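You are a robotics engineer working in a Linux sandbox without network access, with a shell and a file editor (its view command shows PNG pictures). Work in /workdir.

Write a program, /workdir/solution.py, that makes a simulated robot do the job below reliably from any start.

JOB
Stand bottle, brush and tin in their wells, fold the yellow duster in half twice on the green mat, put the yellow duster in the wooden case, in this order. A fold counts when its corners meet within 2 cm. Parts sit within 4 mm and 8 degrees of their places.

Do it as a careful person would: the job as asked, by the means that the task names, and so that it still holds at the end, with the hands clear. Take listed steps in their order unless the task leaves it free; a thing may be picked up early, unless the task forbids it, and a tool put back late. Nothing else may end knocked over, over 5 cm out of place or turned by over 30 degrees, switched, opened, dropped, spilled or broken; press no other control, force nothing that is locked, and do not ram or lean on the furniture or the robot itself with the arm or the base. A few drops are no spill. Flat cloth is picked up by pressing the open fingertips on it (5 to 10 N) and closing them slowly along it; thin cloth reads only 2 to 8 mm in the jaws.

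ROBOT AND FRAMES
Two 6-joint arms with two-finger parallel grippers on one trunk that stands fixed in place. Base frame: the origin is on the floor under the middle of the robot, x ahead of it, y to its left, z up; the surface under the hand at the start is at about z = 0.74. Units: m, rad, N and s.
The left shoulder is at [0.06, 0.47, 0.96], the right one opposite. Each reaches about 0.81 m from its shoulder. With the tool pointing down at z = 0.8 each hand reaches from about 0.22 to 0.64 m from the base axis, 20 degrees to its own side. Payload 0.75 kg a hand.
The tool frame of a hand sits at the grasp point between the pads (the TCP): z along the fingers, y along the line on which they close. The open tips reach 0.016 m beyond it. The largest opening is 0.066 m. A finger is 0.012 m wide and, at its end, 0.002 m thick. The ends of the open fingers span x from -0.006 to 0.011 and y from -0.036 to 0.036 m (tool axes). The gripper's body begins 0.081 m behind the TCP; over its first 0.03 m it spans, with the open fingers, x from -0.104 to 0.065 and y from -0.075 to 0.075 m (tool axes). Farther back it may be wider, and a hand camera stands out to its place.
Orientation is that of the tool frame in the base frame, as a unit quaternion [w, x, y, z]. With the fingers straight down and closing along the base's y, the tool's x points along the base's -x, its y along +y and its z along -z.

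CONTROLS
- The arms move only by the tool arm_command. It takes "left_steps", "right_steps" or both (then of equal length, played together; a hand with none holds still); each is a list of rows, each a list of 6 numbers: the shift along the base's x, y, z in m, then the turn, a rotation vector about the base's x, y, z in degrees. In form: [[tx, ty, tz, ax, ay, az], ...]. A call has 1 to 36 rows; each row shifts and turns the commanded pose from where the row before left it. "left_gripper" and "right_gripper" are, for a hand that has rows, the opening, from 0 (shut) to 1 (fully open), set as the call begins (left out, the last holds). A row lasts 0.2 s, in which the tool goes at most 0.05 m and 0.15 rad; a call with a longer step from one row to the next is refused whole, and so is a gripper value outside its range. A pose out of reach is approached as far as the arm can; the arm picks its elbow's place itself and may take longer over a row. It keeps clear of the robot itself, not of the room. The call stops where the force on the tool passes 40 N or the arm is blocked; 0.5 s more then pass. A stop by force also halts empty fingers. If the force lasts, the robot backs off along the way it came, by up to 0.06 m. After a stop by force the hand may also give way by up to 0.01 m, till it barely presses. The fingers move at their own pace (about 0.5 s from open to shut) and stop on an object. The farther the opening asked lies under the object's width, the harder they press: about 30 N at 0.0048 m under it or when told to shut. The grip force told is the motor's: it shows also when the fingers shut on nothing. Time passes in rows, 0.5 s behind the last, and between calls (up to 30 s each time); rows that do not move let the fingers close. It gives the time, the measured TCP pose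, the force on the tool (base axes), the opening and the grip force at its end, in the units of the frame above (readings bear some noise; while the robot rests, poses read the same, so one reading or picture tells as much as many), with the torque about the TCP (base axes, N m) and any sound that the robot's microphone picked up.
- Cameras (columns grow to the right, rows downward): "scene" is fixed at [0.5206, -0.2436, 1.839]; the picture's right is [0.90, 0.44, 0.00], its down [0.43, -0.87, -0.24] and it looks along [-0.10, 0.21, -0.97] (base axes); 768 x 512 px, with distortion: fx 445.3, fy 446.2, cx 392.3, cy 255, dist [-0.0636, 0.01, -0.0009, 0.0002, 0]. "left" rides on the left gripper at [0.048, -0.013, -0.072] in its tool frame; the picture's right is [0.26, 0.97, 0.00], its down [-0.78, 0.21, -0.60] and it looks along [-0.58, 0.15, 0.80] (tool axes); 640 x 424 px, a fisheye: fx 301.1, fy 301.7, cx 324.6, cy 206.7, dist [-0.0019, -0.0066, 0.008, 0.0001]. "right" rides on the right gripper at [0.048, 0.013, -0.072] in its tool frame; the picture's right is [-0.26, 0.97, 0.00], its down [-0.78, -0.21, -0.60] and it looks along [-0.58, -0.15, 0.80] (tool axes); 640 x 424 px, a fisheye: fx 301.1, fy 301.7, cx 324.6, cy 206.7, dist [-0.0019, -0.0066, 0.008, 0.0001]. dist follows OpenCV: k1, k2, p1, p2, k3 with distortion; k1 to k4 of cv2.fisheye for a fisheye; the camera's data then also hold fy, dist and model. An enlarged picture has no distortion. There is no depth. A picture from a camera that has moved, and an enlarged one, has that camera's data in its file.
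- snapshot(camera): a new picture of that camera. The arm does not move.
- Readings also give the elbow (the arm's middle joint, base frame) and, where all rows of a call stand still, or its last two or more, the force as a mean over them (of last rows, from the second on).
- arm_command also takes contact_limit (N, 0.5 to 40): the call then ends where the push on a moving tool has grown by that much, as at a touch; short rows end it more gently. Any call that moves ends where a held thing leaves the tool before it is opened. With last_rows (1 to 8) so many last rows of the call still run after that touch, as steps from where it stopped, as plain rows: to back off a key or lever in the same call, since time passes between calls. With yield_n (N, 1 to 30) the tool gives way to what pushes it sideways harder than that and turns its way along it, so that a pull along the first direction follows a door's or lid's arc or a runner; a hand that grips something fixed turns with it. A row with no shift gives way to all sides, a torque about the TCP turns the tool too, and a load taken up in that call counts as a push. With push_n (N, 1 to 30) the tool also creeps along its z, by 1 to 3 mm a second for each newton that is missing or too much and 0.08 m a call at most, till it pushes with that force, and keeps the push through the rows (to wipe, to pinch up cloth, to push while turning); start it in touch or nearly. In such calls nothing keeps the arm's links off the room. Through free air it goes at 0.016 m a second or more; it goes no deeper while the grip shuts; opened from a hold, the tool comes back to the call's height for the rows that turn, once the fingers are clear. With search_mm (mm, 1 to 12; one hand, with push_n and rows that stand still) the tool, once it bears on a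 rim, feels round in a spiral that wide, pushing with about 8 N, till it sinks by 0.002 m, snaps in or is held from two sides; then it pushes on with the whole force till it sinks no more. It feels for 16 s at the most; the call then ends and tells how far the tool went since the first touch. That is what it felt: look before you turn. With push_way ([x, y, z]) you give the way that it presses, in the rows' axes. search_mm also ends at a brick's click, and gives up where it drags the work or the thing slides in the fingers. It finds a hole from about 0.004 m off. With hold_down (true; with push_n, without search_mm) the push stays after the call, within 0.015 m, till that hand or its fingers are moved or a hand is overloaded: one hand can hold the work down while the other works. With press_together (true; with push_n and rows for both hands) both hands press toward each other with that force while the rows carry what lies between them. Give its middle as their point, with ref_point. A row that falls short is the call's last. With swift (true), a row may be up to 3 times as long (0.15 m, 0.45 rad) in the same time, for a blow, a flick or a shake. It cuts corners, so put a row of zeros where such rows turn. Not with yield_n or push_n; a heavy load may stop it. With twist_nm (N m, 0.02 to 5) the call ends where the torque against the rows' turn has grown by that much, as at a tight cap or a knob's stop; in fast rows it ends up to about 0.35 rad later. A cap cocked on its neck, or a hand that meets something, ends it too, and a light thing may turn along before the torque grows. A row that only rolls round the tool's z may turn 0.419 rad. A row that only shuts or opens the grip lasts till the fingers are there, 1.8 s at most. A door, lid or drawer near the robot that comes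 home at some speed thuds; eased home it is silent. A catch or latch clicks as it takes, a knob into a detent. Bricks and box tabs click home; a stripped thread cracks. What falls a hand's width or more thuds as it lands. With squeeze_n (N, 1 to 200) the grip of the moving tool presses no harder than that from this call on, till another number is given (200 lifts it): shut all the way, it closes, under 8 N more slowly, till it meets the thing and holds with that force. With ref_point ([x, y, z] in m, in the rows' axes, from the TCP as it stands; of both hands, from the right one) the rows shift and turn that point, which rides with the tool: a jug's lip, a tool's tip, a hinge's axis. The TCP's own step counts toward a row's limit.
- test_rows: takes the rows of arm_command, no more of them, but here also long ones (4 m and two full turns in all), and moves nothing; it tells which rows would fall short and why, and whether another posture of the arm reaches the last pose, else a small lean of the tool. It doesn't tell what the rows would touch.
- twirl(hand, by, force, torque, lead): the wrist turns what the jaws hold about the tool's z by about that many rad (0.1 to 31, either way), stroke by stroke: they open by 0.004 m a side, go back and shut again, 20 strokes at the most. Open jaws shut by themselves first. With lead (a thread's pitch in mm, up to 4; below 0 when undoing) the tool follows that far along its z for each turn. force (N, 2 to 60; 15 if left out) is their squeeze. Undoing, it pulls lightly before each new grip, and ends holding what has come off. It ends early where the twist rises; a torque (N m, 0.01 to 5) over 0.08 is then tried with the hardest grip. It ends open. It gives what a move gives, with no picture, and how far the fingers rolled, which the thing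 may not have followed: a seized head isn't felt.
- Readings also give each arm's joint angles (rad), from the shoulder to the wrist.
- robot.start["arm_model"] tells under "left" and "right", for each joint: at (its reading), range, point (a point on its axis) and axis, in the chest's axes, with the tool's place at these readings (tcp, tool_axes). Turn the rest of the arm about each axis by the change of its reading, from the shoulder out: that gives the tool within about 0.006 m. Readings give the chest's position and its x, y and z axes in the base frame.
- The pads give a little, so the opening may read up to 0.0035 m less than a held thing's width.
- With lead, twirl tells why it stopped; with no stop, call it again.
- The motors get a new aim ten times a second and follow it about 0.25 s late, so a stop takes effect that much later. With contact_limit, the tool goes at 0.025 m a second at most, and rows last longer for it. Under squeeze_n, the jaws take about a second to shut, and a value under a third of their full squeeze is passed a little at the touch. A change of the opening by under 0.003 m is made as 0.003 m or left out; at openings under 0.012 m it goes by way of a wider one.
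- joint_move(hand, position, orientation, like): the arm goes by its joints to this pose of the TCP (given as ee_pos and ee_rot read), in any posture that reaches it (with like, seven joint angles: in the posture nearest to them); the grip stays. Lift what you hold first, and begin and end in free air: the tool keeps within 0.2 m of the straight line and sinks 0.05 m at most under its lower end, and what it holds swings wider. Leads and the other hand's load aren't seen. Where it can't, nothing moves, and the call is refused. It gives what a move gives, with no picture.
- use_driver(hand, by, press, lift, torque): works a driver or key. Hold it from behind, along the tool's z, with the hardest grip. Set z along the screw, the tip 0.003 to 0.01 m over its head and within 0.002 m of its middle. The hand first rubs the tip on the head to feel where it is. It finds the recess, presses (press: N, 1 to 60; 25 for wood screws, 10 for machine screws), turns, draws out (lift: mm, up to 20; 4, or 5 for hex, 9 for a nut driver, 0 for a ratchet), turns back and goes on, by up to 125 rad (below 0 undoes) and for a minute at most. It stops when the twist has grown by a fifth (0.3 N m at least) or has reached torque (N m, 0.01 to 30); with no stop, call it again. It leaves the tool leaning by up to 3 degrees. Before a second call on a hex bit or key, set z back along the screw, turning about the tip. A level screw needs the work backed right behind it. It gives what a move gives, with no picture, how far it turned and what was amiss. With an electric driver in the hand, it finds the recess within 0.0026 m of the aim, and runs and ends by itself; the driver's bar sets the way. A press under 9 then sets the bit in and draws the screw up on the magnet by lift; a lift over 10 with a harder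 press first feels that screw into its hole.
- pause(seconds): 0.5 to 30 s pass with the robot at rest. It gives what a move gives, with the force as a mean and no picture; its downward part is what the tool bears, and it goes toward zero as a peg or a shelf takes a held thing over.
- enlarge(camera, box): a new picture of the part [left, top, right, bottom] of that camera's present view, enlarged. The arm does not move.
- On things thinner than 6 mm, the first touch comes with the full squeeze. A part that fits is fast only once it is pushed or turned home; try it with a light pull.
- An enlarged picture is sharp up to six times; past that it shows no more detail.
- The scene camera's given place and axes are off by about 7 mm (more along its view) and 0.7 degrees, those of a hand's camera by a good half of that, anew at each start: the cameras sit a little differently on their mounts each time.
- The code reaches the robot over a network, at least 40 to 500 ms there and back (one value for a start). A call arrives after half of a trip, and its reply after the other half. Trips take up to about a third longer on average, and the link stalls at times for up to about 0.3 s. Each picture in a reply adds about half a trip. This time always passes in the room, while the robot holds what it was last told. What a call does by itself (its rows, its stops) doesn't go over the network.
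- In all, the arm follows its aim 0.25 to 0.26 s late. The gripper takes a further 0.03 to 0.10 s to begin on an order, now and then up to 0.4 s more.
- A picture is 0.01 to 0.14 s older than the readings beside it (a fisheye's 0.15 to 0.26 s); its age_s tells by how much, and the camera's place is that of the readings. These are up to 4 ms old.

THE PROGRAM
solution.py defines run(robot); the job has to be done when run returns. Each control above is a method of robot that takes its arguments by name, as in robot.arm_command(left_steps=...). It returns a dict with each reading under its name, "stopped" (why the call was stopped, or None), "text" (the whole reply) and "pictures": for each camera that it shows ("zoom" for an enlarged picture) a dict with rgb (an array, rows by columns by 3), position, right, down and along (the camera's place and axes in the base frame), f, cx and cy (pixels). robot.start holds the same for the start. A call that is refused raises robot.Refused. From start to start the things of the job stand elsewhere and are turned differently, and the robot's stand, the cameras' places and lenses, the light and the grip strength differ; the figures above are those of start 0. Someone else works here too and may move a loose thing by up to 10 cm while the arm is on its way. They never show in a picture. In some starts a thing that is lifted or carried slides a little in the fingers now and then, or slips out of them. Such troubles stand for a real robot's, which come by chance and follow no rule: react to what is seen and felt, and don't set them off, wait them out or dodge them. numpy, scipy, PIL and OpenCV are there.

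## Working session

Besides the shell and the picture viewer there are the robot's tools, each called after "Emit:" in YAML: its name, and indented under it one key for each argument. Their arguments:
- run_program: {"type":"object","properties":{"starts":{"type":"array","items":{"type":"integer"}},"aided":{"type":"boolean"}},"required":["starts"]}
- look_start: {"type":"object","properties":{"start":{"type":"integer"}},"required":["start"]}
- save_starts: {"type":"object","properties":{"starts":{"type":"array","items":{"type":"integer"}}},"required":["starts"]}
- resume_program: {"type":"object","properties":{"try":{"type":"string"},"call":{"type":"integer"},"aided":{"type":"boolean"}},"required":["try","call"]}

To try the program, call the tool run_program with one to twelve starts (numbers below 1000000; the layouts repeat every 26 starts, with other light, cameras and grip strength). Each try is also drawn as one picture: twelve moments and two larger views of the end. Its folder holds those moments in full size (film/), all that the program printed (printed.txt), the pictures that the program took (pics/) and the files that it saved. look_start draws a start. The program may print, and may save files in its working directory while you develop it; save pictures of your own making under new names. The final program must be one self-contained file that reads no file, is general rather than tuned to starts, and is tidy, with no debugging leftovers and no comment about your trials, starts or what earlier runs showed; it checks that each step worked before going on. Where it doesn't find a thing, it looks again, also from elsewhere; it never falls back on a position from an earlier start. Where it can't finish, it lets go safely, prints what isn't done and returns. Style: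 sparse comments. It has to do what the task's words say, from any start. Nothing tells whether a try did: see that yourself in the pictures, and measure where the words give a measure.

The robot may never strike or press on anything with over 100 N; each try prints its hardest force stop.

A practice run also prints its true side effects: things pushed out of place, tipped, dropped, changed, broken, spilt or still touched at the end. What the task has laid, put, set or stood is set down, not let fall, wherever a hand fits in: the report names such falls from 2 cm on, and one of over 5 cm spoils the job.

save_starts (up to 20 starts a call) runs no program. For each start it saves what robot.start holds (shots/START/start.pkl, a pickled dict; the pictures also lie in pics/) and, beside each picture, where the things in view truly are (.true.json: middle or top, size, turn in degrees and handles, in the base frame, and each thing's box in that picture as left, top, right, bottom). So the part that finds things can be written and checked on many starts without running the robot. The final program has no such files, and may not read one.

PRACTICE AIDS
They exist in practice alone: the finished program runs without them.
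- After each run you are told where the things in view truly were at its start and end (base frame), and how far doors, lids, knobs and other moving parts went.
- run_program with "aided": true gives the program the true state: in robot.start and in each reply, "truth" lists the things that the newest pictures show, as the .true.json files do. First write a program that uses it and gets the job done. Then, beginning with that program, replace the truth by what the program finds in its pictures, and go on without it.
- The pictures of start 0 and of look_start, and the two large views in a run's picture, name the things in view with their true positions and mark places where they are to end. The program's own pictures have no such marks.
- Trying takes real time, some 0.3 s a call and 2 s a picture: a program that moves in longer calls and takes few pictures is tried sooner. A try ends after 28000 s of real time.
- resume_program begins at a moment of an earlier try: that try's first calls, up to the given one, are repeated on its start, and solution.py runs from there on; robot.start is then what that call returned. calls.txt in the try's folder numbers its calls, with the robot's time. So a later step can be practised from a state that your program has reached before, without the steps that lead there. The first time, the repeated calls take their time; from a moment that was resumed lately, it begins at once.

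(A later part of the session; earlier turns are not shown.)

```bash
cd /workdir && cat src/c_fit.py src/d_survey.py dev.py mk.sh bx.sh
```

```text
# ---------------------------------------------------------------- fitting shapes to pictures

def tones(rgb):
    """Log red/green, log green/blue and log brightness."""
    v = np.log(np.asarray(rgb, np.float32) + 6)
    return np.stack([v[..., 0] - v[..., 1], v[..., 1] - v[..., 2], v.mean(-1)], -1)


def sample(image, pixels):
    uv = np.asarray(pixels, np.float32)
    grid = uv.reshape(len(uv), -1, 2)
    out = cv2.remap(image, grid[..., 0], grid[..., 1], cv2.INTER_LINEAR, borderMode=cv2.BORDER_REPLICATE)
    return out.reshape(uv.shape[:-1] + image.shape[2:])


class Edges:
    """Points on a shape's edges, with their direction, a way into the shape and the tone step to expect."""

    def __init__(self):
        self.parts = []

    def add(self, points, along, inward, step, keep=True):
        rows = np.hstack([np.broadcast_to(v, points.shape) for v in (points, along, inward, step)])
        self.parts.append(rows[np.broadcast_to(keep, len(rows))])

    def table(self):
        return np.vstack(self.parts).reshape(-1, 4, 3).transpose(1, 0, 2)


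class Fit:
    def __init__(self, pose, info, share, count, error):
        self.pose, self.info, self.share, self.count, self.error = pose, info, share, count, error


def seen_edges(pic, shape, pose, hidden):
    points, along, inward, step = shape(pose.inv() @ pic.pose.p).table()
    uv = pic.project(pose @ points)
    t = unit(pic.project(pose @ (points + 1e-4 * along)) - uv)
    n = t[:, ::-1] * [-1, 1]
    n *= np.sign(((pic.project(pose @ (points + 1e-4 * inward)) - uv) * n).sum(1))[:, None]
    keep = pic.holds(uv, 4) & ((pose @ points - pic.pose.p) @ pic.pose.R[:, 2] > 0.01)
    if hidden is not None:
        keep &= sample(hidden, uv) == 0
    return points[keep], uv[keep], n[keep], step[keep]


def pixel_slopes(pic, pose, points, uv, spread):
    return np.stack([pic.project(pose.nudged(s * 1e-3) @ points) - uv for s in spread.T], -1) * 1e3


def search_shape(pic, shape, pose, spread, hidden):
    """Cross-entropy search, coarse to fine, for the pose whose edges show the expected contrast."""
    rng = np.random.default_rng(0)
    k = spread.shape[1]
    mean, cov = np.zeros(k), np.eye(k)
    for _ in range(7):
        at = pose.nudged(spread @ mean)
        points, uv, n, step = seen_edges(pic, shape, at, hidden)
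        if len(points) < 12:
            break
        few = slice(None, None, len(points) // 160 + 1)
        points, uv, n, step = points[few], uv[few], n[few], step[few]
        slopes = pixel_slopes(pic, at, points, uv, spread)
        tries = rng.multivariate_normal(np.zeros(k), cov, 900)
        moves = np.einsum("ijk,mk->mij", slopes, tries)
        scale = np.clip(0.5 * np.sqrt(((moves * n).sum(-1) ** 2).mean()), 1.5, 12)
        image = tones(cv2.GaussianBlur(pic.rgb, (0, 0), scale / 2))
        contrast = sample(image, uv + moves + scale * n) - sample(image, uv + moves - scale * n)
        score = np.clip((contrast * step).sum(-1), -0.3, 1).mean(1) - 0.002 * ((tries + mean) ** 2).sum(1)
        best = tries[np.argsort(-score)[:40]]
        mean, cov = mean + best.mean(0), 0.8 * np.cov(best.T).reshape(k, k) + 0.12 * cov
    return mean


def match_edges(image, uv, n, step, reach):
    """Offset along each normal of the nearest edge with the expected tone step; NaN where there is none."""
    s = np.arange(-reach - 2, reach + 2.25, 0.5)
    line = uv[:, None] + s[:, None] * n[:, None]
    side = n[:, None, ::-1] * [-1, 1]
    rgb = sum(sample(image, line + d * side) for d in (-1.5, -0.5, 0.5, 1.5)) / 4
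    tone = (tones(rgb) * step[:, None]).sum(-1)
    contrast = tone[:, 8:] - tone[:, :-8]
    slope = norm(rgb[:, 6:-2] - rgb[:, 2:-6])
    s = s[4:-4]
    peak = (slope[:, 1:-1] >= slope[:, :-2]) & (slope[:, 1:-1] > slope[:, 2:]) & (contrast[:, 1:-1] > 0.35)
    worth = np.minimum(contrast, 1.5) * np.sqrt(slope) * np.exp(-0.7 * (s / reach) ** 2)
    i, rows = np.where(peak, worth[:, 1:-1], -1).argmax(1) + 1, np.arange(len(uv))
    a, b, c = slope[rows, i - 1], slope[rows, i], slope[rows, i + 1]
    return np.where(peak.any(1), s[i] + 0.25 * (c - a) / np.maximum(2 * b - a - c, 1e-6), np.nan)


def fit_shape(pic, shape, pose, spread, hidden=None, search=True):
    """Fit a shape to a picture. The columns of spread are the likely shifts and turns of its pose."""
    spread = np.diag(spread) if np.ndim(spread) == 1 else spread
    spread = spread[:, norm(spread.T) > 0]
    u = search_shape(pic, shape, pose, spread, hidden) if search else np.zeros(spread.shape[1])
    image = cv2.GaussianBlur(pic.rgb.astype(np.float32), (0, 0), 0.7)
    for reach in (6, 4, 3, 2.5):
        at = pose.nudged(spread @ u)
        points, uv, n, step = seen_edges(pic, shape, at, hidden)
        offset = match_edges(image, uv, n, step, reach) if len(points) else np.zeros(0)
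        found = np.isfinite(offset)
        if found.sum() < 8:
            return Fit(pose, np.zeros((6, 6)), 0.0, 0, np.inf)
        full = np.einsum("ijk,ij->ik", pixel_slopes(pic, at, points, uv, np.eye(6) * 0.01), n)[found] * 100
        slopes, offset, du = full @ spread, offset[found], np.zeros(len(u))
        for width in np.array([1, 0.6, 0.4, 0.3]) * reach:
            weight = 0.25 / (1 + ((offset - slopes @ du) / width) ** 2) ** 2
            normal = slopes.T @ (slopes * weight[:, None]) + np.eye(len(u))
            du = np.linalg.solve(normal, slopes.T @ (weight * offset) - u)
        u = u + du
    left = np.abs(offset - slopes @ du)
    good = left < 1.5
    return Fit(pose.nudged(spread @ u), full.T @ (full * weight[:, None]), good.sum() / len(points),
               int(good.sum()), np.sqrt(np.mean(np.minimum(left, 1.5) ** 2)))


def sway(pic, pose, shift, turn):
    """The spread of a shape's seeming pose that comes from an uncertain camera."""
    spread = np.diag([shift] * 3 + [turn] * 3)
    spread[:3, 3:] = turn * np.cross(np.eye(3), pose.p - pic.pose.p).T
    return spread


# ---------------------------------------------------------------- shapes of the case and the parts

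CASE_HALF, CASE_HIGH, WALL, FLOOR = np.array([0.13, 0.105]), 0.028, 0.006, 0.005
INSERT_X, INSERT_TOP = 0.0672, 0.019
WELL_X = 0.097
WELL_Y = {"bottle": 0.0735, "brush": 0.0019, "tin": -0.0716}
PLAY = 0.0013
BOTTLE_R, TIN_R = 0.016, 0.02
BRUSH_HALF = np.array([0.04, 0.015])

WOOD_ON_MAT = np.array([3.0, 0, 0])
FOAM_ON_WOOD = np.array([-3.0, -2.5, -0.4])
LIGHTER = np.array([0, 0, 4.0])


def ring(radius, z, n=40):
    a = np.arange(n) * 2 * np.pi / n
    out = np.c_[np.cos(a), np.sin(a), 0 * a]
    return out * radius + UP * z, np.cross(UP, out), out


def rectangle(half, z, gap=0.004, trim=0.003):
    rows = []
    for k in range(4):
        out, along = flat(k * np.pi / 2), flat((k + 1) * np.pi / 2)
        length = half[1 - k % 2] - trim
        for s in np.linspace(-length, length, int(2 * length / gap) + 1):
            rows.append([out * half[k % 2] + along * s + UP * z, along, out])
    return np.array(rows).transpose(1, 0, 2)


def grazing(eye, points, along, out, radius):
    """The outline of a rounded edge whose axis runs through the points."""
    n = unit(np.cross(along, points - eye))
    n *= np.sign((n * out).sum(1))[:, None]
    return points + radius * n, n


RIM = rectangle(CASE_HALF - WALL / 2, CASE_HIGH - WALL / 2, 0.006, 0.008)
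FOOT = rectangle(CASE_HALF - WALL / 2, WALL / 2, 0.006, 0.008)
INSERT_HALF = np.array([(CASE_HALF[0] - WALL - INSERT_X) / 2, CASE_HALF[1] - WALL])
INSERT = rectangle(INSERT_HALF, INSERT_TOP, 0.003)
WELL_RIMS = {"bottle": ring(BOTTLE_R + PLAY, INSERT_TOP), "tin": ring(TIN_R + PLAY, INSERT_TOP, 48),
             "brush": rectangle(BRUSH_HALF[::-1] + PLAY, INSERT_TOP, 0.003)}


def facing(eye, points, out):
    return (unit(eye - points) * out).sum(1)


def case_shape(eye, filled=()):
    edges = Edges()
    points, along, out = RIM
    outline, n = grazing(eye, points, along, out, WALL / 2)
    edges.add(outline, along, -n, WOOD_ON_MAT, facing(eye, outline, out) < -0.02)
    points, along, out = FOOT
    edges.add(grazing(eye, points, along, -UP, WALL / 2)[0], along, UP, WOOD_ON_MAT, facing(eye, points, out) > 0.1)

    def at_level(points, z):
        return points + (eye - points) * ((z - points[:, 2]) / (eye[2] - points[:, 2]))[:, None]

    def over_rim(points):
        return (np.abs(at_level(points, CASE_HIGH - 0.001)[:, :2]) < CASE_HALF - WALL + 1e-4).all(1)

    points, along, out = INSERT
    points = points + [INSERT_X + INSERT_HALF[0], 0, 0]
    front = (out[:, 0] < -0.5) & (facing(eye, points, out) > 0)
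    edges.add(points, along, -out, FOAM_ON_WOOD, ~front & over_rim(points))
    edges.add(points, along, -out, LIGHTER, front & (facing(eye, points, out) > 0.2) & over_rim(points))
    points = points - UP * (INSERT_TOP - FLOOR)
    edges.add(points, along, UP, FOAM_ON_WOOD, front & over_rim(points))

    for name, (points, along, out) in WELL_RIMS.items():
        if name in filled:
            continue
        middle = np.array([WELL_X, WELL_Y[name], 0])

        def within(p):
            if name == "brush":
                return (np.abs(p - middle)[:, :2] < BRUSH_HALF[::-1] + PLAY).all(1)
            return norm((p - middle)[:, :2]) < norm(points[0, :2])

        top = points + middle
        low = top - UP * (INSERT_TOP - FLOOR)
        on_floor = within(at_level(top, FLOOR))
        edges.add(top, along, out, FOAM_ON_WOOD, on_floor & over_rim(top))
        edges.add(top, along, out, LIGHTER, ~on_floor & (np.abs(facing(eye, top, out)) > 0.2) & over_rim(top))
        edges.add(low, along, out, FOAM_ON_WOOD, within(at_level(low, INSERT_TOP)) & over_rim(low))
    return edges


# ---------------------------------------------------------------- finding the case, and surveying the robot on it

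def corners_of(middle, half):
    signs = np.array([[a, b, c] for a in (-1, 1) for b in (-1, 1) for c in (-1, 1)])
    return np.asarray(middle, float) + signs * half


class TopView:
    """A picture redrawn on a level plane; rows run along x, columns along y."""

    def __init__(self, pic, low, high, z, cell):
        self.low, self.z, self.cell = np.array(low[:2], float), z, cell
        x, y = np.meshgrid(np.arange(low[0], high[0], cell), np.arange(low[1], high[1], cell), indexing="ij")
        self.points = np.stack([x, y, 0 * x + z], -1)
        self.pixels = pic.project(self.points)
        self.seen = pic.holds(self.pixels) & ((self.points - pic.pose.p) @ pic.pose.R[:, 2] > 0)
        self.rgb = sample(pic.rgb, self.pixels)

    def point(self, column, row):
        return np.r_[self.low + self.cell * np.array([row, column]), self.z]


def case_guesses(pic):
    view = TopView(pic, [0.1, -0.5], [0.9, 0.6], TABLE + INSERT_TOP, 0.004)
    red, warm, _ = tones(cv2.GaussianBlur(view.rgb, (0, 0), 0.7)).transpose(2, 0, 1)
    green = np.clip((0.1 - red) / 0.12, 0, 1)
    wood = np.clip((red + warm - 0.42) / 0.2, 0, 1) * np.clip((red - 0.15) / 0.1, 0, 1)
    foam = (1 - green) * np.clip((0.62 - red - warm) / 0.15, 0, 1)
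    x, y = np.mgrid[-46:47, -46:47] * view.cell
    found = []
    for yaw in np.radians(np.arange(0, 360, 10)):
        u, v = x * np.cos(yaw) + y * np.sin(yaw), y * np.cos(yaw) - x * np.sin(yaw)
        out = np.maximum(np.abs(u) - CASE_HALF[0], np.abs(v) - CASE_HALF[1])
        holes = (np.abs(u - WELL_X) < 0.019) & (np.abs(v) < 0.092)
        zones = [(green, (out > 0.005) & (out < 0.02)), (wood, (out < -0.008) & (u < INSERT_X - 0.006)),
                 (foam, (out < -WALL) & (u > INSERT_X) & ~holes)]
        score = sum(cv2.filter2D(m * view.seen, -1, (z / z.sum()).astype(np.float32), borderType=0) for m, z in zones)
        _, best, _, at = cv2.minMaxLoc(score)
        found.append((best, Pose(at_height(view.point(*at), TABLE), rot_z(yaw))))
    return [pose for _, pose in sorted(found, key=lambda f: -f[0])[:4]]


def level_spread(shift, turn):
    return np.array([shift, shift, 0, 0, 0, turn])


def finger_shape(eye):
    edges = Edges()
    lines = [([5.9, 28.1, 3], [-11.5, 32.9, -45], 22, [1, 0, 0]), ([14, 30.7, 3], [19.7, 42.7, -25], 22, [-1, 0, 0]),
             ([5.9, 28.1, 3], [14, 28.1, 3], 8, [0, 0, -1])]
    for mirror in ([1e-3, 1e-3, 1e-3], [1e-3, -1e-3, 1e-3]):
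        for a, b, n, inward in lines:
            points = np.linspace(a, b, n + 2)[1:-1] * mirror
            edges.add(points, unit(points[1] - points[0]), inward, -0.6 * LIGHTER)
    return edges


def finger_mask(pic, width, grow=0.002):
    """Where the fingers hide the view of their hand's camera."""
    mask = np.zeros(pic.rgb.shape[:2], np.uint8)
    blade = np.array([[-1.5, 0, 16], [8.5, 0, 16], [8.5, 2, 16], [-17, 0, -58], [-17, 25, -58], [19, 0, -40],
                      [19, 22, -40]]) / 1e3
    root = corners_of([0.009, 0.015, -0.053], [0.026, 0.012, 0.008])
    for mirror in ([1, 1, 1], [1, -1, 1]):
        for part in (blade, root):
            points = (part + [0, width / 2, 0]) * mirror
            points = (points[:, None] + corners_of([0, 0, 0], grow)).reshape(-1, 3)
            hull = cv2.convexHull(np.clip(pic.project(pic.tool @ points), -3e3, 3e3).astype(np.int32))
            cv2.fillConvexPoly(mask, hull, 255)
    return mask


class Survey:
    """Joint offsets, camera mounts and the case's place, adjusted together to all sights of the case."""

    SPREAD = np.r_[([0.015, 0.008, 0.008, 0.04, 0.02, 0.03] + [0.003] * 3 + [0.005] * 3) * 2,
                   [0.005] * 3, [0.008] * 3, 0.05, 0.05, 0.2]

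    def __init__(self, rig, case):
        self.rig, self.first, self.case = rig, case, case
        self.sights, self.u = [], np.zeros(len(self.SPREAD))

    def add(self, pic, fit, arm=None, fingers=False):
        axes = np.kron(np.eye(2), pic.pose.R)
        doubt = np.linalg.inv(axes.T @ fit.info @ axes + np.eye(6)) + np.diag([0.0005] * 3 + [0.001] * 3) ** 2
        weights = np.linalg.cholesky(np.linalg.inv(doubt)).T
        self.sights.append((arm, arm and pic.q, fingers, pic.pose.inv() @ fit.pose, weights))

    def unpack(self, u):
        x = u * self.SPREAD
        return ({arm: x[12 * i:12 * i + 12] for i, arm in enumerate(self.rig.arms)},
                self.rig.overview.told.nudged(x[24:30]), self.first.nudged(np.r_[x[30:32], 0, 0, 0, x[32]]))

    def misfit(self, u):
        errors, overview, case = self.unpack(u)
        out = [u]
        for arm, q, fingers, seen, weights in self.sights:
            camera = arm.mount.nudged(errors[arm][6:]) if arm else overview
            if arm and not fingers:
                camera = forward(arm.side, q + errors[arm][:6]) @ camera
            out.append(weights @ seen.gap(camera.inv() @ (Pose() if fingers else case)))
        return np.concatenate(out)

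    def solve(self):
        self.u = least_squares(self.misfit, self.u, loss="soft_l1", f_scale=2.5, max_nfev=12).x
        errors, self.rig.overview.pose, self.case = self.unpack(self.u)
        for arm, x in errors.items():
            arm.q = arm.q + x[:6] - arm.offsets
            arm.offsets, arm.mount_error = x[:6], x[6:]

    def views(self, arm, count=5):
        """Reachable poses, as unlike as can be, from which the hand sees the case."""
        rng = np.random.default_rng(0)
        options = []
        for _ in range(700):
            axes = tool_axes(rng.uniform(-1.7, 1.7), rng.uniform(-0.15, 0.5)) @ rot_z(rng.uniform(-0.3, 0.3))
            sight = axes @ arm.mount.R @ unit(np.array([0, -0.33, 1]))
            eye = self.case @ [0.02, 0, 0] + rng.uniform(-0.04, 0.04, 3) * [1, 1, 0]
            eye = eye + sight * rng.uniform(0.21, 0.3) / min(sight[2], -0.1)
            pose = Pose(eye - axes @ arm.mount.p, axes)
            q = inverse(arm.side, pose)
            if slack(q) > 0.1 and pose.p[2] > TABLE + 0.14 and pose.p[0] > 0.27 and sight[2] < -0.55:
                options.append(q)
        options, chosen = np.array(options), []
        while len(options) and len(chosen) < count:
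            others = np.array(chosen or [options.mean(0)])
            chosen.append(options[norm(options[:, None] - others).min(1).argmax()])
        return [forward(arm.side, q) for q in sorted(chosen, key=lambda q: q[5])]

    def run(self):
        pic = self.rig.look(self.case @ corners_of([0, 0, 0.015], [0.15, 0.12, 0.015]))
        fit = fit_shape(pic, case_shape, self.case, sway(pic, self.case, 0.005, 0.008))
        if fit.share > 0.4:
            self.add(pic, fit)
        for arm in self.rig.arms[::-1]:
            for pose in self.views(arm):
                self.rig.travel({arm: pose}, rest=1)
                pic = arm.look()
                fit = fit_shape(pic, case_shape, self.case, sway(pic, self.case, 0.008, 0.045), finger_mask(pic, arm.width))
                if fit.share > 0.55 and fit.count > 150:
                    self.add(pic, fit, arm)
                fit = fit_shape(pic, finger_shape, pic.tool, sway(pic, pic.tool, 0.003, 0.004))
                if fit.share > 0.8:
                    self.add(pic, fit, arm, fingers=True)
            self.solve()
            self.rig.park(arm)


def find_case(rig):
    pic = rig.look()
    fits = [fit_shape(pic, case_shape, pose, level_spread(0.008, 0.08)) for pose in case_guesses(pic)]
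    best = max(fits, key=lambda fit: fit.share)
    return best.pose if best.share > 0.4 else None
import os, builtins
def print(*a):
    if '/runs/' in os.getcwd():
        with open('log.txt','a') as f: builtins.print(*a,file=f)
    else: builtins.print(*a)
START=int(os.getcwd().split('start')[-1]) if '/runs/' in os.getcwd() else 0
np.set_printoptions(precision=3,suppress=True,linewidth=200)
import pickle, json
def dump(tag,arm,goal=None):
    r=arm.pose; s=''
    if goal is not None: g=goal.gap(r); s=f'err {np.round(g[:3]*1e3,1)} {np.round(np.degrees(g[3:]),1)}'
    print(tag,arm.side[0],'t',arm.rig.state['t'],r.p.round(4),s,'F',arm.reading('force'),'w',arm.width,arm.rig.state['stopped'] or '')
def thing(r,name,key='centre'):
    return next((t for t in r['truth'] if t['name']==name and key in t),None)
def cube(c,r):
    return np.array(c)+np.array([[a,b,d] for a in(-1,1) for b in(-1,1) for d in(-1,1)])*r
def load(path):
    p=json.load(open(path+'.json')); p['rgb']=cv2.imread(path+'.png')[...,::-1].copy(); return Picture(p)
def save_state(rig,case,name='state.pkl',**more):
    o=rig.overview
    pickle.dump(dict(arms=[(a.offsets,a.mount_error,a.mount.p,a.mount.R) for a in rig.arms],case=(case.p,case.R),view=(o.pose.p,o.pose.R),start=rig.robot.start,**more),open(name,'wb'))
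def restore(robot,path):
    d=pickle.load(open(path,'rb')); now=robot.start; robot.start=d['start']; rig=Rig(robot); robot.start=now
    rig.state=robot.pause(seconds=.5)
    for a,(o,m,p,R) in zip(rig.arms,d['arms']):
        a.offsets,a.mount_error,a.mount=o,m,Pose(p,R); a.resync()
    rig.overview.pose=Pose(*d['view'])
    return rig,Pose(*d['case']),d
def surveyed(robot):
    rig=Rig(robot); rig.park(); f=f'/workdir/cache/{START}.pkl'
    if os.path.exists(f):
        d=pickle.load(open(f,'rb'))
        for a,(o,m,p,R) in zip(rig.arms,d['arms']):
            a.q=a.q+o-a.offsets; a.offsets,a.mount_error=o,m
        rig.overview.pose=Pose(*d['view']); return rig,Pose(*d['case'])
    sv=Survey(rig,find_case(rig)); sv.run(); save_state(rig,sv.case); return rig,sv.case
#!/bin/bash
cd /workdir; cat src/[a-y]_*.py dev.py "$1" > solution.py; python3 -m py_compile solution.py
cd /workdir; cat cl2.py cl3.py cl4.py cl5.py cl6.py cl7.py cl8.py cl9.py cm.py "$@" > /tmp/e.py && ./mk.sh /tmp/e.py
```

```bash
cd /workdir && cat cl2.py cl3.py cl4.py cl5.py
```

```text
TIP=np.array([0.005,0,0.016])
X,Y=np.eye(3)[:2]
class Sight:
    def __init__(self,pic,hidden=None,z=TABLE+.002,low=(.17,-.6),high=(.8,.4)):
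        v=self.view=TopView(pic,low,high,z,.001)
        red,warm,light=sample(tones(cv2.GaussianBlur(pic.rgb,(0,0),1)),v.pixels).transpose(2,0,1)
        known=v.seen if hidden is None else v.seen&(sample(hidden,v.pixels)==0)
        mat=known&(red<-.08)&(warm>-0.05)
        red,warm,light=(t-np.median(t[mat]) for t in (red,warm,light))
        m=(known&(red>.06)&(red+warm+.6*light.clip(0)>.3)&(warm>1.2*red-.2)).astype(np.uint8)
        m=cv2.morphologyEx(m,cv2.MORPH_OPEN,np.ones((3,3)))
        n,lab,st,_=cv2.connectedComponentsWithStats(m)
        score=np.bincount(lab.ravel(),warm.clip(.05,.5).ravel()); score[0]=0
        self.mask=(lab==score.argmax()).astype(np.uint8); self.known=known
        c=max(cv2.findContours(self.mask,cv2.RETR_EXTERNAL,cv2.CHAIN_APPROX_NONE)[0],key=len)[:,0]
        self.sure=cv2.erode(known.astype(np.uint8),np.ones((7,7)))[c[:,1],c[:,0]]>0
        self.outline=np.c_[v.low+c[:,::-1]*v.cell,np.full(len(c),TABLE)]
    def quad(self):
        c=self.outline; yaw=wrap(np.radians(cv2.minAreaRect(c[:,:2].astype(np.float32))[2]),np.pi/2)
        return np.array([c[(c@flat(yaw+np.radians(a))).argmax()] for a in (135,-135,-45,45)])
    def corner(self,p,out,reach=.035):
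        d=self.outline-p; k=norm(d)<reach
        if k.sum()<10: return None
        i=np.where(k,d@out,-1).argmax()
        return self.outline[i]+out*.001 if self.sure[i] and norm(d[i])<reach-.003 else None
    def edge(self,p,out,reach=.04):
        d=self.outline-p; s=d@out; t=d@np.cross(UP,out); k=self.sure&(np.abs(t)<.008)&(np.abs(s)<reach)
        if k.sum()<5: print('edge unseen'); return p
        return p+out*np.median(s[k])
def hand_sight(arm):
    pic=arm.look(); return Sight(pic,finger_mask(pic,arm.width))
def tip_pose(p,yaw,tilt,roll=0):
    R=rot(flat(yaw)*roll)@tool_axes(yaw,tilt); return Pose(p-R@TIP,R)
def reach_pose(arm,p,yaw=None,least=0.0,roll=0):
    if yaw is None: yaw=heading(p-SHOULDER[arm.side])
    ts=np.arange(-.3,0.8,0.03); P=[tip_pose(p,yaw,t,roll) for t in ts]; s=np.array([slack(inverse(arm.side,q)) for q in P])
    i=(np.abs(ts-least)+20*np.maximum(.12-s,0)).argmin()
    if s[i]<.05: print('out of reach',arm.side,p)
    return P[i]
def roll_for(yaw,out,deg): return -np.sign(np.cross(UP,flat(yaw))@out)*np.radians(deg)
def both(rig,paths,step=.03,**kw):
    n=len(next(iter(paths.values()))); out={a:[] for a in paths}; last={a:a.aim for a in paths}
    for i in range(n):
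        gaps={a:last[a].gap(paths[a][i]) for a in paths}
        k=int(max(max(norm(g[:3])/step,norm(g[3:])/.1) for g in gaps.values()))+1
        for a in paths:
            out[a]+=[inverse(a.side,last[a].nudged(gaps[a]*(j+1)/k)) for j in range(k)]; last[a]=paths[a][i]
    s=rig.play(out,**kw)
    if s: print('STOP',s)
    return s
def near(rig,goals,ops):
    for a in goals: a.rebase()
    both(rig,{a:[P+UP*.035,P+UP*.014] for a,P in goals.items()},grips=ops)
    for a in goals: a.rebase()
    both(rig,{a:[P+UP*.012,P+UP*.005] for a,P in goals.items()},.004)
def press(rig,arms,f=6,**kw): rig.play({a:[a.q]*6 for a in arms},push_n=f,push_way=[0,0,-1],**kw)
def shut(rig,arms,f=6):
    rig.play({a:[a.q]*8 for a in arms},grips={a:0 for a in arms},push_n=f,push_way=[0,0,-1],squeeze_n=30)
    if max(a.width for a in arms)>.008: print('stall',[a.width for a in arms]); rig.play({a:[a.q]*4 for a in arms},grips={a:0 for a in arms},push_n=f,push_way=[0,0,-1],squeeze_n=200)
def pinch(rig,goals,ops,f=6):
    near(rig,goals,ops); press(rig,goals,f)
    for a,P in goals.items(): dump('push',a,P)
    shut(rig,goals,f)
    for a,P in goals.items(): dump('shut',a,P)
def report(rig,x,tag):
    t=thing(x,'yellow duster')
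    if t:
        k=rig.true=np.array(t['own_corners']); d=norm(k[:,None]-k)*1e3
        if tag: print(tag,'w',[a.width for a in rig.arms],(k*1e3).round().astype(int).tolist(),'top',t['top_z'],'open',t.get('lies_open'),'AD %.0f BC %.0f max %.0f'%(d[0,3],d[1,2],d.max()))
def zs(rig,c,r,tag=''):
    x=rig.robot.enlarge(camera='scene',box=rig.overview.box(cube(c,r))); report(rig,x,tag)
    pic=Picture(x['pictures']['zoom']); pic.pose=rig.overview.pose; return pic
def truth(rig,arm,tag): report(rig,rig.robot.snapshot(camera=arm.side),tag if tag!='hang' else '')
def aside(rig,*arms):
    rig.travel({a:Pose([.3,a.sign*.5,.98],tool_axes(-a.sign*.3)) for a in arms or rig.arms})
def drag(rig,arm,k,goal_c,goal_yaw,f):
    A,B,C,D=k; c=k.mean(0); yaw=heading(unit(D-A+C-B)); way=unit(goal_c-c)
    now=Pose(c,rot_z(yaw)); end=Pose(goal_c,rot_z(goal_yaw))
    d=now.inv().R@way; s=1/max(abs(d[0])/.095,abs(d[1])/.105); p=d*s
    h=yaw+wrap(heading(d),np.pi); h=h if abs(h)<np.pi/2 else h-np.pi*np.sign(h)
    h=np.clip(h,-.9,1.2)
    P=reach_pose(arm,now@p,h); Q=reach_pose(arm,end@p,h+goal_yaw-yaw)
    rig.travel({arm:P+UP*.05},grips={arm:.066}); near(rig,{arm:P},{arm:.066}); press(rig,[arm],f); dump('pushd',arm,P)
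    lead=unit(Q.p-P.p)*.002*f
    arm.follow([Q+lead],.012,free=False,push_n=f,push_way=[0,0,-1]); dump('dragged',arm,Q)
    arm.follow([arm.pose+UP*.01,arm.pose+UP*.08],.02,free=False); aside(rig,arm)

class Hem:
    def __init__(self,rig,tilts):
        self.rig,self.tilts=rig,dict(zip(rig.arms,tilts))
    def pose(self,a,p,yaw):
        return reach_pose(a,p,yaw-a.sign*np.pi/4,self.tilts[a])
    def take(self,corners,yaw,depth,f=4,gauge=None):
        rig=self.rig; arms=rig.arms; op=2*depth+.02; self.depth=depth
        K=dict(zip(arms,corners)); dg={a:flat(yaw-a.sign*np.pi/4) for a in arms}
        rig.travel({a:self.pose(a,K[a]+dg[a]*depth,yaw)+UP*.045 for a in arms},grips={a:op for a in arms},rest=1)
        for a in arms:
            k=hand_sight(a).corner(K[a],-dg[a])
            if k is not None: K[a]=k
        G={a:self.pose(a,K[a]+dg[a]*depth,yaw) for a in arms}
        near(rig,G,{}); press(rig,G,f)
        shut(rig,G,f)
        for a in arms:
            for n in range(2):
                if a.width<.001:
                    print('retry',a.side); a.follow([G[a]+UP*.03],.01,free=False,grips={a:op+.005}); k=hand_sight(a).corner(K[a],-dg[a])
                    if k is not None: K[a]=k
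                    G[a]=self.pose(a,K[a]+dg[a]*(depth+.003),yaw); near(rig,{a:G[a]},{}); press(rig,[a],f+2); shut(rig,[a],f+2)
        L,R=arms; self.half=norm((G[L]@TIP-G[R]@TIP)[:2])/2-.001; mid=(G[L]@TIP+G[R]@TIP)/2
        self.go([(mid+UP*.025,yaw)],.008,False); return mid
    def at(self,m,yaw): return {a:self.pose(a,m+a.sign*self.half*flat(yaw+np.pi/2),yaw) for a in self.rig.arms}
    def go(self,pts,step=.03,free=True,**kw):
        P=[self.at(*p) for p in pts]
        if free: [a.rebase() for a in self.rig.arms]
        both(self.rig,{a:[p[a] for p in P] for a in self.rig.arms},step,**kw)
    def fold(self,mid,yaw0,o,yaw,length,pairs,gauge,V):
        rig=self.rig; L,R=rig.arms; u=flat(yaw); i=self.depth*.707; n=length-i
        self.go([(mid+flat(yaw0)*n*.3+UP*n*.6,yaw0),((mid+o)/2+flat(yaw0)*n*.25+UP*(n+.02),(yaw0+yaw)/2),(o-u*.03+UP*(n+.02),yaw)]); rig.robot.pause(seconds=1); 
        self.go([(o-u*.015+UP*n,yaw),(o+u*n*.6+UP*n*.42,yaw)],.02); zs(rig,o+u*.06,[.2,.2,.05],'')
        def goal():
            a,b=pairs(rig.true+gauge); a,b=at_height(a,TABLE),at_height(b,TABLE); y=heading(np.cross(a-b,UP)); return (a+b)/2+flat(y)*i,y
        m,y=goal(); u=flat(y)
        self.go([(m+u*length*.4+UP*n*.42,y),(m+u*.035+UP*.045,y)],.015); truth(rig,L,''); R.look(); m,y=goal()
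        self.go([(m+UP*.02,y),(m+UP*.007,y)],.008); truth(rig,L,'down'); R.look()
        self.release(m,y,V)
    def release(self,m,y,V):
        rig=self.rig; op=2*self.depth+.008
        rig.play({a:[a.q]*4 for a in rig.arms},grips={a:op for a in rig.arms})
        self.go([(m-flat(y)*.01+UP*.06,y)],.012); aside(rig)

def scoop(rig,a,p,h,op,f=4,roll=0,tilt=0.1):
    P=reach_pose(a,p,h,tilt,roll); near(rig,{a:P},{a:op}); press(rig,[a],f); shut(rig,[a],f); return P
def corner_scoop(rig,a,K,h,depth,f=4):
    op=min(2*depth+.022,.066); dg=flat(h)
    rig.travel({a:reach_pose(a,K+dg*depth,h,.1)+UP*.05},grips={a:op},rest=1)
    k=hand_sight(a).corner(K,-dg); K=K if k is None else k
    scoop(rig,a,K+dg*depth,h,op,f); return K+dg*depth
def edge_scoop(rig,a,E,inward,f=4,inset=.012):
    h=wrap(heading(inward)+np.pi/2,np.pi); op=.044
    rig.travel({a:reach_pose(a,E+inward*inset,h,0)+UP*.05},grips={a:op},rest=1)
    E=hand_sight(a).edge(E,-inward); scoop(rig,a,E+inward*inset,h,op,f,roll_for(h,-inward,2),0); return E+inward*inset
def carry(rig,a,pts,step=.025,free=True,tilt=.1):
    if free: a.rebase()
    return both(rig,{a:[reach_pose(a,p[0],p[1],tilt,p[2] if len(p)>2 else 0) for p in pts]},step)
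def slack(q): return min(q[2]-.45,2.95-q[2],q[4]-.28,2.15-q[4],2.9-abs(q[3]),2.9-abs(q[5]),1.25-q[1])
def leaning(arm,p,h,lean=(0,0,0)):
    out=flat(heading(SHOULDER[arm.side]-p)); best=None
    for t in sorted(np.arange(-.4,.85,.025),key=abs):
        R=rot(np.cross(UP,lean+out*t))@tool_axes(h); P=Pose(p-R@TIP,R); s=slack(inverse(arm.side,P))
        if s>.12: return P
        if best is None or s>best[0]: best=s,P
    print('out of reach',arm.side,p,round(best[0],2)); return best[1]
class Hold:
    def __init__(self,arm,corner,inward,turn,lean,depth):
        self.arm,self.corner,self.inward,self.turn,self.lean,self.depth=arm,corner,inward,turn,np.r_[lean,0],depth
    def pose(self,corner,yaw): return leaning(self.arm,corner+flat(yaw+self.inward)*self.depth,yaw+self.turn,rot_z(yaw)@self.lean)
    def scoop_pose(self,yaw,tilt):
        if tilt>.3: return reach_pose(self.arm,self.corner+flat(yaw+self.inward)*self.depth,yaw+self.turn,tilt)
        return reach_pose(self.arm,self.corner+flat(yaw+self.inward)*self.depth,yaw+self.inward+np.pi*round((self.turn-self.inward)/np.pi),tilt)
def take(rig,holds,yaw,tilt,f=4):
    op={h.arm:min(2*h.depth+.022,.066) for h in holds}
    rig.travel({h.arm:h.scoop_pose(yaw,tilt)+UP*.045 for h in holds},grips=op,rest=1)
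    for h in holds:
        k=hand_sight(h.arm).corner(h.corner,-flat(yaw+h.inward))
        if k is not None: h.corner=k
        else: print('unseen',h.arm.side)
    G={h.arm:h.scoop_pose(yaw,tilt) for h in holds}
    near(rig,G,{}); press(rig,G,f); shut(rig,G,f)
    for h in holds:
        a=h.arm
        if not .0008<a.width<.008:
            print('retry',a.side,a.width,a.reading('force')); a.follow([G[a]+UP*.045],.015,free=False,grips={a:op[a]},rest=2)
            k=hand_sight(a).corner(h.corner,-flat(yaw+h.inward),.05)
            if k is not None: h.corner=k
            near(rig,{a:h.scoop_pose(yaw,tilt)},{}); press(rig,[a],f); shut(rig,[a],f)
class Pair:
    def __init__(self,rig,holds,yaw,slackness=.004):
        self.rig,self.holds=rig,holds; self.mid=np.mean([h.corner for h in holds],0)
        self.off=[(h.corner-self.mid)@rot_z(yaw) for h in holds]; self.off=[o-unit(o)*slackness for o in self.off]
    def go(self,pts,step=.03,free=True,**kw):
        if free: [h.arm.rebase() for h in self.holds]
        return both(self.rig,{h.arm:[h.pose(p+rot_z(y)@o,y) for p,y in pts] for h,o in zip(self.holds,self.off)},step,**kw)
    def drape(self,yaw0,o,yaw,n):
        m=self.mid; u=flat(yaw); u0=flat(yaw0)
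        self.go([(m+UP*.025,yaw0)],.008,False); print('w',[h.arm.width for h in self.holds])
        self.go([(m+u0*n*.25+UP*n*.6,yaw0),((m+o)/2+u0*n*.15+UP*(n+.025),(yaw0+yaw)/2),(o-u*.04+UP*(n+.025),yaw)]); self.rig.robot.pause(seconds=1); truth(self.rig,self.rig.left,'hang')
        self.go([(o-u*.015+UP*(n-.005),yaw),(o+u*.05+UP*(n-.04),yaw),(o+u*.09+UP*(n-.05),yaw),(o+u*(n*.55)+UP*n*.46,yaw)],.02); print('w',[h.arm.width for h in self.holds])
def let_go(rig,h,k,yaw,V,low=.004):
    a=h.arm; a.rebase(); both(rig,{a:[h.pose(k+UP*.018,yaw),h.pose(k+UP*low,yaw)]},.006); op=2*h.depth+.006
    if V: press(rig,[a],2); rig.play({a:[a.q]*4},grips={a:op},push_n=2,push_way=[0,0,-1])
    else: a.grip(op,4)
    P=a.aim; both(rig,{a:[P-P.R[:,2]*.015+UP*.01,P-P.R[:,2]*.05+UP*.03]},.01)
def errs(rig,tag,yaw,pairs):
    k=rig.true; print(tag,[((k[i]-k[j])@rot_z(yaw)*1e3).round().astype(int).tolist() for i,j in pairs])
def slide(rig,case,goal):
    L=rig.left; way=case.R.T@unit(goal-case.p); best=None
    for w in (way,-way):
        p=w/np.abs(w[:2]/(CASE_HALF-WALL/2)).max()
        side=0 if abs(p[0])>CASE_HALF[0]-WALL else 1
        p[1-side]=np.clip(p[1-side],*[(-.105,.045),(-.08,.08)][1-side])
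        d=norm(case@p-SHOULDER['left'])
        if best is None or d<best[0]: best=d,p,side
    _,p,side=best; h=case.yaw+[-np.pi/2,0][side]; p=case@p+UP*.013
    P=reach_pose(L,p,h); rig.travel({L:P+UP*.1},grips={L:.035}); L.follow([P+UP*.03,P],.02); L.grip(0,4)
    L.follow([reach_pose(L,p+(goal-case.p)*t,h) for t in np.linspace(0,1,5)[1:]],.015,free=False); L.grip(.03,3); L.follow([L.aim+UP*.1],free=False)
def keyed(keys,t):
    k=np.array(keys,float); return np.array([np.interp(t,np.linspace(0,1,len(k)),c) for c in k.T])
def lean_pose(arm,p,key,dy=0): return leaning(arm,p,key[0]+dy,rot_z(dy)@np.r_[key[1:],0])
def open_up(rig,a,op):
    a.grip(op,4); P=a.aim; both(rig,{a:[P-P.R[:,2]*.015+UP*.01,P-P.R[:,2]*.05+UP*.03]},.01)
def fold1(rig,d=.022):
    L,R=rig.arms; q=np.pi/4
    A,B,C,D=k=Sight(zs(rig,[.5,-.15,TABLE],[.3,.35,0],'')).quad(); gauge=(k-rig.true).mean(0)*[1,1,0]
    T=lambda i: at_height(rig.true[i].reshape(-1,3).mean(0)+gauge,TABLE)
    yaw=heading(D-A+C-B); H=[Hold(L,A,-q,-q,[-.1,.1],d),Hold(R,B,q,q,[-.1,-.1],d)]; take(rig,H,yaw,.15)
    P=Pair(rig,H,yaw); y=-q; o=np.array([.355,.063,TABLE]); P.drape(yaw,o,y,.253-d*.7); zs(rig,o+flat(y)*.06,[.2,.2,.05],'')
    m=T([2,3]); y=heading(np.cross(T(3)-T(2),UP)); u=flat(y)
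    P.go([(m+u*.09+UP*.09,y),(m+u*.025+UP*.04,y)],.015); truth(rig,L,''); R.look()
    P.go([(T([2,3])+UP*.02,y)],.01)
    for h,i in zip(H,(3,2)): let_go(rig,h,T(i),y,0)
    aside(rig); s=Sight(zs(rig,o+flat(y)*.06,[.18,.18,0],'FOLD1'),low=(.17,-.6),high=(.8,.19)); errs(rig,'e1',y,[(0,3),(1,2)])
    c=s.outline; k=np.array([c[(c@flat(y+np.radians(a))).argmax()] for a in (135,-135,-45,45)])
    return k,T
def flip(rig,k,anti,d,zl,zr,sl,sr,side=-.025):
    L,R=rig.arms; q=np.pi/4; S1,S0,F0,F1=k; s=unit(S1-S0+F1-F0); v=np.cross(s,UP); dy=heading(v)+q
    KL=[(0,-.1,.47),(.7,-.05,.4),(1.4,0,.7)] if anti else [(0,-.25,.42),(0,-.05,.6),(.2,.1,.75)]
    KR=[(-1.57,0,-.47),(-1.57,.2,-.6),(-1.57,0,-.5)]
    h=Hold(L,S0,q,q,[0,0],d); take(rig,[h],heading(v),.25,6); pl=h.corner+unit(s+v)*h.depth
    both(rig,{L:[lean_pose(L,pl+UP*.008,KL[0],dy)]},.008)
    g=unit(s-v); pr=F0+g*.017; P=tip_pose(pr,dy-2*q,-.42); rig.travel({R:P+UP*.05-g*.04},grips={R:.058}); R.follow([P+UP*.04],rest=1)
    k=hand_sight(R).corner(F0,-g,.045); pr=(F0 if k is None else k)+g*.016
    P=tip_pose(pr,dy-2*q,-.42); near(rig,{R:P},{}); press(rig,[R],5); shut(rig,[R],5)
    both(rig,{R:[lean_pose(R,pr+UP*.012,KR[0],dy)]},.008); print('w',L.width,R.width)
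    el=S0+s*sl+v*side; er=S0+s*sr+v*(side+.1)
    def at(t,a,b,z):
        e=np.pi-np.arcsin(z/.115); return a+(b-a)*(1-np.cos(t*e))/(1-np.cos(e))+UP*max(.115*np.sin(t*e),.01)
    ts=np.linspace(0,1,9)[1:]; [a.rebase() for a in rig.arms]
    both(rig,{L:[lean_pose(L,at(t,pl,el,zl),keyed(KL,t),dy) for t in ts],R:[lean_pose(R,at(t,pr,er,zr),keyed(KR,t),dy) for t in ts]},.015)
    rig.play({a:[a.q]*4 for a in rig.arms},grips={L:.06,R:.05},squeeze_n=200)
    both(rig,{L:[L.aim+UP*.06],R:[R.aim+UP*.06-Y*.02]},.02); aside(rig); return s,v
def carry_in(rig,T,v,home,d,f):
    L=rig.left; q=np.pi/4; y0=heading(v); dg=flat(y0-q); K=max((T(i) for i in range(4)),key=lambda p:-p@dg); m=T([0,1,2,3]); K=m+dg*((K-m)@dg)
    P=reach_pose(L,K+dg*d,y0-q,.1); rig.travel({L:P+UP*.05},grips={L:.066},rest=1); L.look(); near(rig,{L:P},{}); press(rig,[L],f); shut(rig,[L],f)
    h=Hold(L,K,-q,-q,[0,0],d); P=Pair(rig,[h],y0,0); g=flat(-q); o=home+[-.092,.06,.005]; n=.17
    P.go([(P.mid+UP*.03,y0)],.008,False); print('w',L.width); truth(rig,L,''); print('z',((rig.true[:,2]-TABLE)*1e3).round())
    P.go([(P.mid+dg*.04+UP*.12,y0),(P.mid+UP*(n+.05),y0),(o+g*(n+.02)+UP*(n+.05),0),(o+g*n+UP*n,0),(o+g*(n-.07)+UP*(n-.04),0),(o+g*.02+UP*.04,0)],.02)
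    let_go(rig,h,o,0,0,.006); aside(rig,L); zs(rig,o+g*.08,[.13,.13,0],'CASE')
BOX=np.array([([-.04,-.075,-.15],[.04,.075,-.081]),([-.104,-.028,-.16],[0,.028,-.081]),([0,-.015,-.11],[.065,.025,-.065]),([-.017,-.05,-.081],[.035,.05,-.03]),([-.006,-.02,-.03],[.012,.02,.016]),([-.04,-.04,-.24],[.04,.04,-.15])])
SKIN=np.vstack([np.stack(np.meshgrid(*[np.linspace(a,b,3) for a,b in zip(*bx)]),-1).reshape(-1,3) for bx in BOX])
def clearances(P,Q):
    out=[]
    for a,b in((P,Q),(Q,P)):
        p=((b.inv()@a)@SKIN)[:,None]; g=np.maximum(BOX[:,0]-p,p-BOX[:,1])
        out.append((norm(np.maximum(g,0))+np.minimum(g.max(-1),0)).reshape(6,-1).min(1))
    return np.concatenate(out)
def margins(side,P):
    q=inverse(side,P); return np.array([20*(.6011-norm(P@[0,0,-HAND]-SHOULDER[side])),2.95-q[2],q[4]-.28,2.15-q[4],2.9-abs(q[3]),2.9-abs(q[5]),1.25-q[1]])
def leant(p,h,x):
    R=rot([-x[2],x[1],0])@tool_axes(h+x[0]); return Pose(p-R@TIP,R)
def plan(points,heads,first,verbose=False):
    """points: n x 2 x 3, heads: n x 2, first: 2 x 3"""
    n=len(points); points=np.array(points); heads=np.broadcast_to(heads,(n,2))
    def local(i,x):
        P=[leant(points[i,j],heads[i,j],x[3*j:3*j+3]) for j in (0,1)]; w=np.vstack([p@SKIN[:81] for p in P])
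        m=np.concatenate([margins(s,p) for s,p in zip(SHOULDER,P)])
        return np.r_[25*np.maximum(.04-clearances(*P),0),5*np.maximum(.14-m,0),40*max(0,TABLE+.03-w[:,2].min()),40*max(0,.02-np.maximum(w[:,0]-.18,w[:,2]-.83).min()),x*[.25,.08,.08,.25,.08,.08]]
    D=np.kron(np.eye(n)-np.eye(n,k=-1),np.eye(6))*.25; b=np.r_[np.ravel(first),np.zeros(6*n-6)]*.25
    def f(x): return np.r_[np.concatenate([local(i,y) for i,y in enumerate(x.reshape(n,6))]),D@x-b]
    def jac(x):
        from scipy.linalg import block_diag
        out=[]
        for i,y in enumerate(x.reshape(n,6)):
            r=local(i,y); out.append(np.array([(local(i,y+e*1e-3)-r)*1e3 for e in np.eye(6)]).T)
        return np.vstack([block_diag(*out),D])
    x=least_squares(f,np.tile(np.ravel(first),n),jac,max_nfev=30).x.reshape(n,2,3)
    P=[[leant(points[i,j],heads[i,j],x[i,j]) for j in (0,1)] for i in range(n)]
    if verbose:
        for i in range(n): print(points[i,0].round(2),x[i].ravel().round(2),round(clearances(*P[i]).min(),3),np.array([margins(s,p).min() for s,p in zip(SHOULDER,P[i])]).round(2))
    return x
class Duo:
    def __init__(self,rig,tips,heads,yaw,keys,slack=0):
        self.rig=rig; self.keys=np.array(keys,float); self.heads=np.array(heads)-yaw; d=(tips[1]-tips[0])*[1,1,0]; self.span=(d-unit(d)*slack)@rot_z(yaw)
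    def go(self,pts,step=.025,free=True,verbose=False):
        rig=self.rig; P=[[p,p+rot_z(y)@self.span] for p,y in pts]; H=[self.heads+y for p,y in pts]
        x=plan(P,H,self.keys,verbose); self.keys=x[-1]
        if rig is None: return
        if free: [a.rebase() for a in rig.arms]
        return both(rig,{a:[leant(P[i][j],H[i][j],x[i,j]) for i in range(len(P))] for j,a in enumerate(rig.arms)},step)
def edge_take(rig,a,E,inward,h,outer,inner,f,roll,tilt=0,steps=5,roll_end=None):
    op=outer+inner; roll_end=roll if roll_end is None else roll_end
    at=lambda t:reach_pose(a,E+inward*(inner-op*(1-t)/2),h,tilt,roll_for(h,-inward,roll+(roll_end-roll)*t))
    near(rig,{a:at(0)},{a:op}); press(rig,[a],f); z=a.aim.p[2]-at(0).p[2]
    for t in np.linspace(0,1,steps+1)[1:]:
        rig.play({a:a.line([at(t)+UP*z],.01)*2},grips={a:op*(1-t)},push_n=f,push_way=[0,0,-1],squeeze_n=200)
    a.grip(0,2); dump('etake',a,at(1)); return E+inward*inner
def take_head(rig,k,d=.021):
    L,R=rig.arms; q=np.pi/4; S1,S0,F0,F1=k; s=unit(S1-S0+F1-F0); v=np.cross(s,UP); dy=heading(v)+q
    h=Hold(L,S0,q,q,[0,0],d); take(rig,[h],heading(v),.25,6); pl=h.corner+unit(s+v)*h.depth
    both(rig,{L:[leant(pl+UP*.008,dy,[0,-.25,.42])]},.008)
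    g=unit(s-v); pr=F0+g*.017; P=tip_pose(pr,dy-2*q,-.42); rig.travel({R:P+UP*.05-g*.04},grips={R:.058}); R.follow([P+UP*.04],rest=1)
    k=hand_sight(R).corner(F0,-g,.045); pr=(F0 if k is None else k)+g*.017
    P=tip_pose(pr,dy-2*q,-.42); near(rig,{R:P},{}); press(rig,[R],5); shut(rig,[R],5)
    both(rig,{R:[leant(pr+UP*.012,dy-2*q,[0,0,-.47])]},.008); print('w',L.width,R.width,'span',norm(pl-pr))
    return pl,pr,s,v,dy
def drape_path(S,s,y,V):
    n=.273; at=lambda a,z:(S+s*a+UP*z,y)
    up=[at(.03,.04),at(.07,.12),at(.07,.2),at(.02,n),at(-.06,n+.025)]
    mid=[[at(-.06,n),at(0,n-.025),at(.08,n-.03),at(.15,n-.035),at(.22,.18),at(.25,.125)],
         [at(-.06,n),at(0,n-.05),at(.08,n-.07),at(.16,n-.08),at(.22,.16),at(.26,.12)],
         [at(-.06,n),at(0,n-.04),at(.06,.17),at(.12,.11),at(.2,.09),at(.28,.09),at(.27,.12)]][V]
    return up,mid
def carry_edge(rig,T,e1,e2,home,lat,inner,f,roll,roll_end):
    L=rig.left; k=np.array([T(i) for i in range(4)]); m=k.mean(0); d1,d2=(k-m)@e1,(k-m)@e2
    if np.ptp(d1)>.045 or np.ptp(d2)>.045: return
    E=m+e1*d1.min()+e2*(d2.max()+lat); h=wrap(heading(e1)+np.pi/2+.9,np.pi)-.9
    rig.travel({L:reach_pose(L,E+e1*.02,h)+UP*.05},grips={L:.06},rest=1); L.look()
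    p=edge_take(rig,L,E,e1,h,.009,inner,f,roll,0,5,roll_end); L.look()
    dg=unit(e1+e2); turn=wrap(-np.pi/4-heading(dg)); n=.165; g=flat(-np.pi/4); o=home+[-.092,.065,.005]+rot_z(turn)@(p-m)
    carry(rig,L,[(p+UP*.03,h)],.008,False,0); truth(rig,L,''); print('z',((rig.true[:,2]-TABLE)*1e3).round()); L.look()
    t=h+turn; carry(rig,L,[(p+dg*.03+UP*.12,h),(p+UP*(n+.05),h),(o+g*(n-.02)+UP*(n+.05),t)],.02,True,0); truth(rig,L,'hang2')
    carry(rig,L,[(o+g*(n-.03)+UP*(n-.01),t),(o+g*(n-.09)+UP*(n-.05),t),(o+g*.02+UP*.04,t),(o+UP*.008,t)],.02,True,0); L.look()
    out=-rot_z(turn)@e1
    for w in (.012,.025,.04): L.follow([reach_pose(L,o+UP*.008+out*w/2,t)],.01,grips={L:w})
    L.look(); L.follow([L.aim+UP*.07],.015); aside(rig,L); zs(rig,home+[-.02,0,0],[.12,.12,0],'CASE')
```

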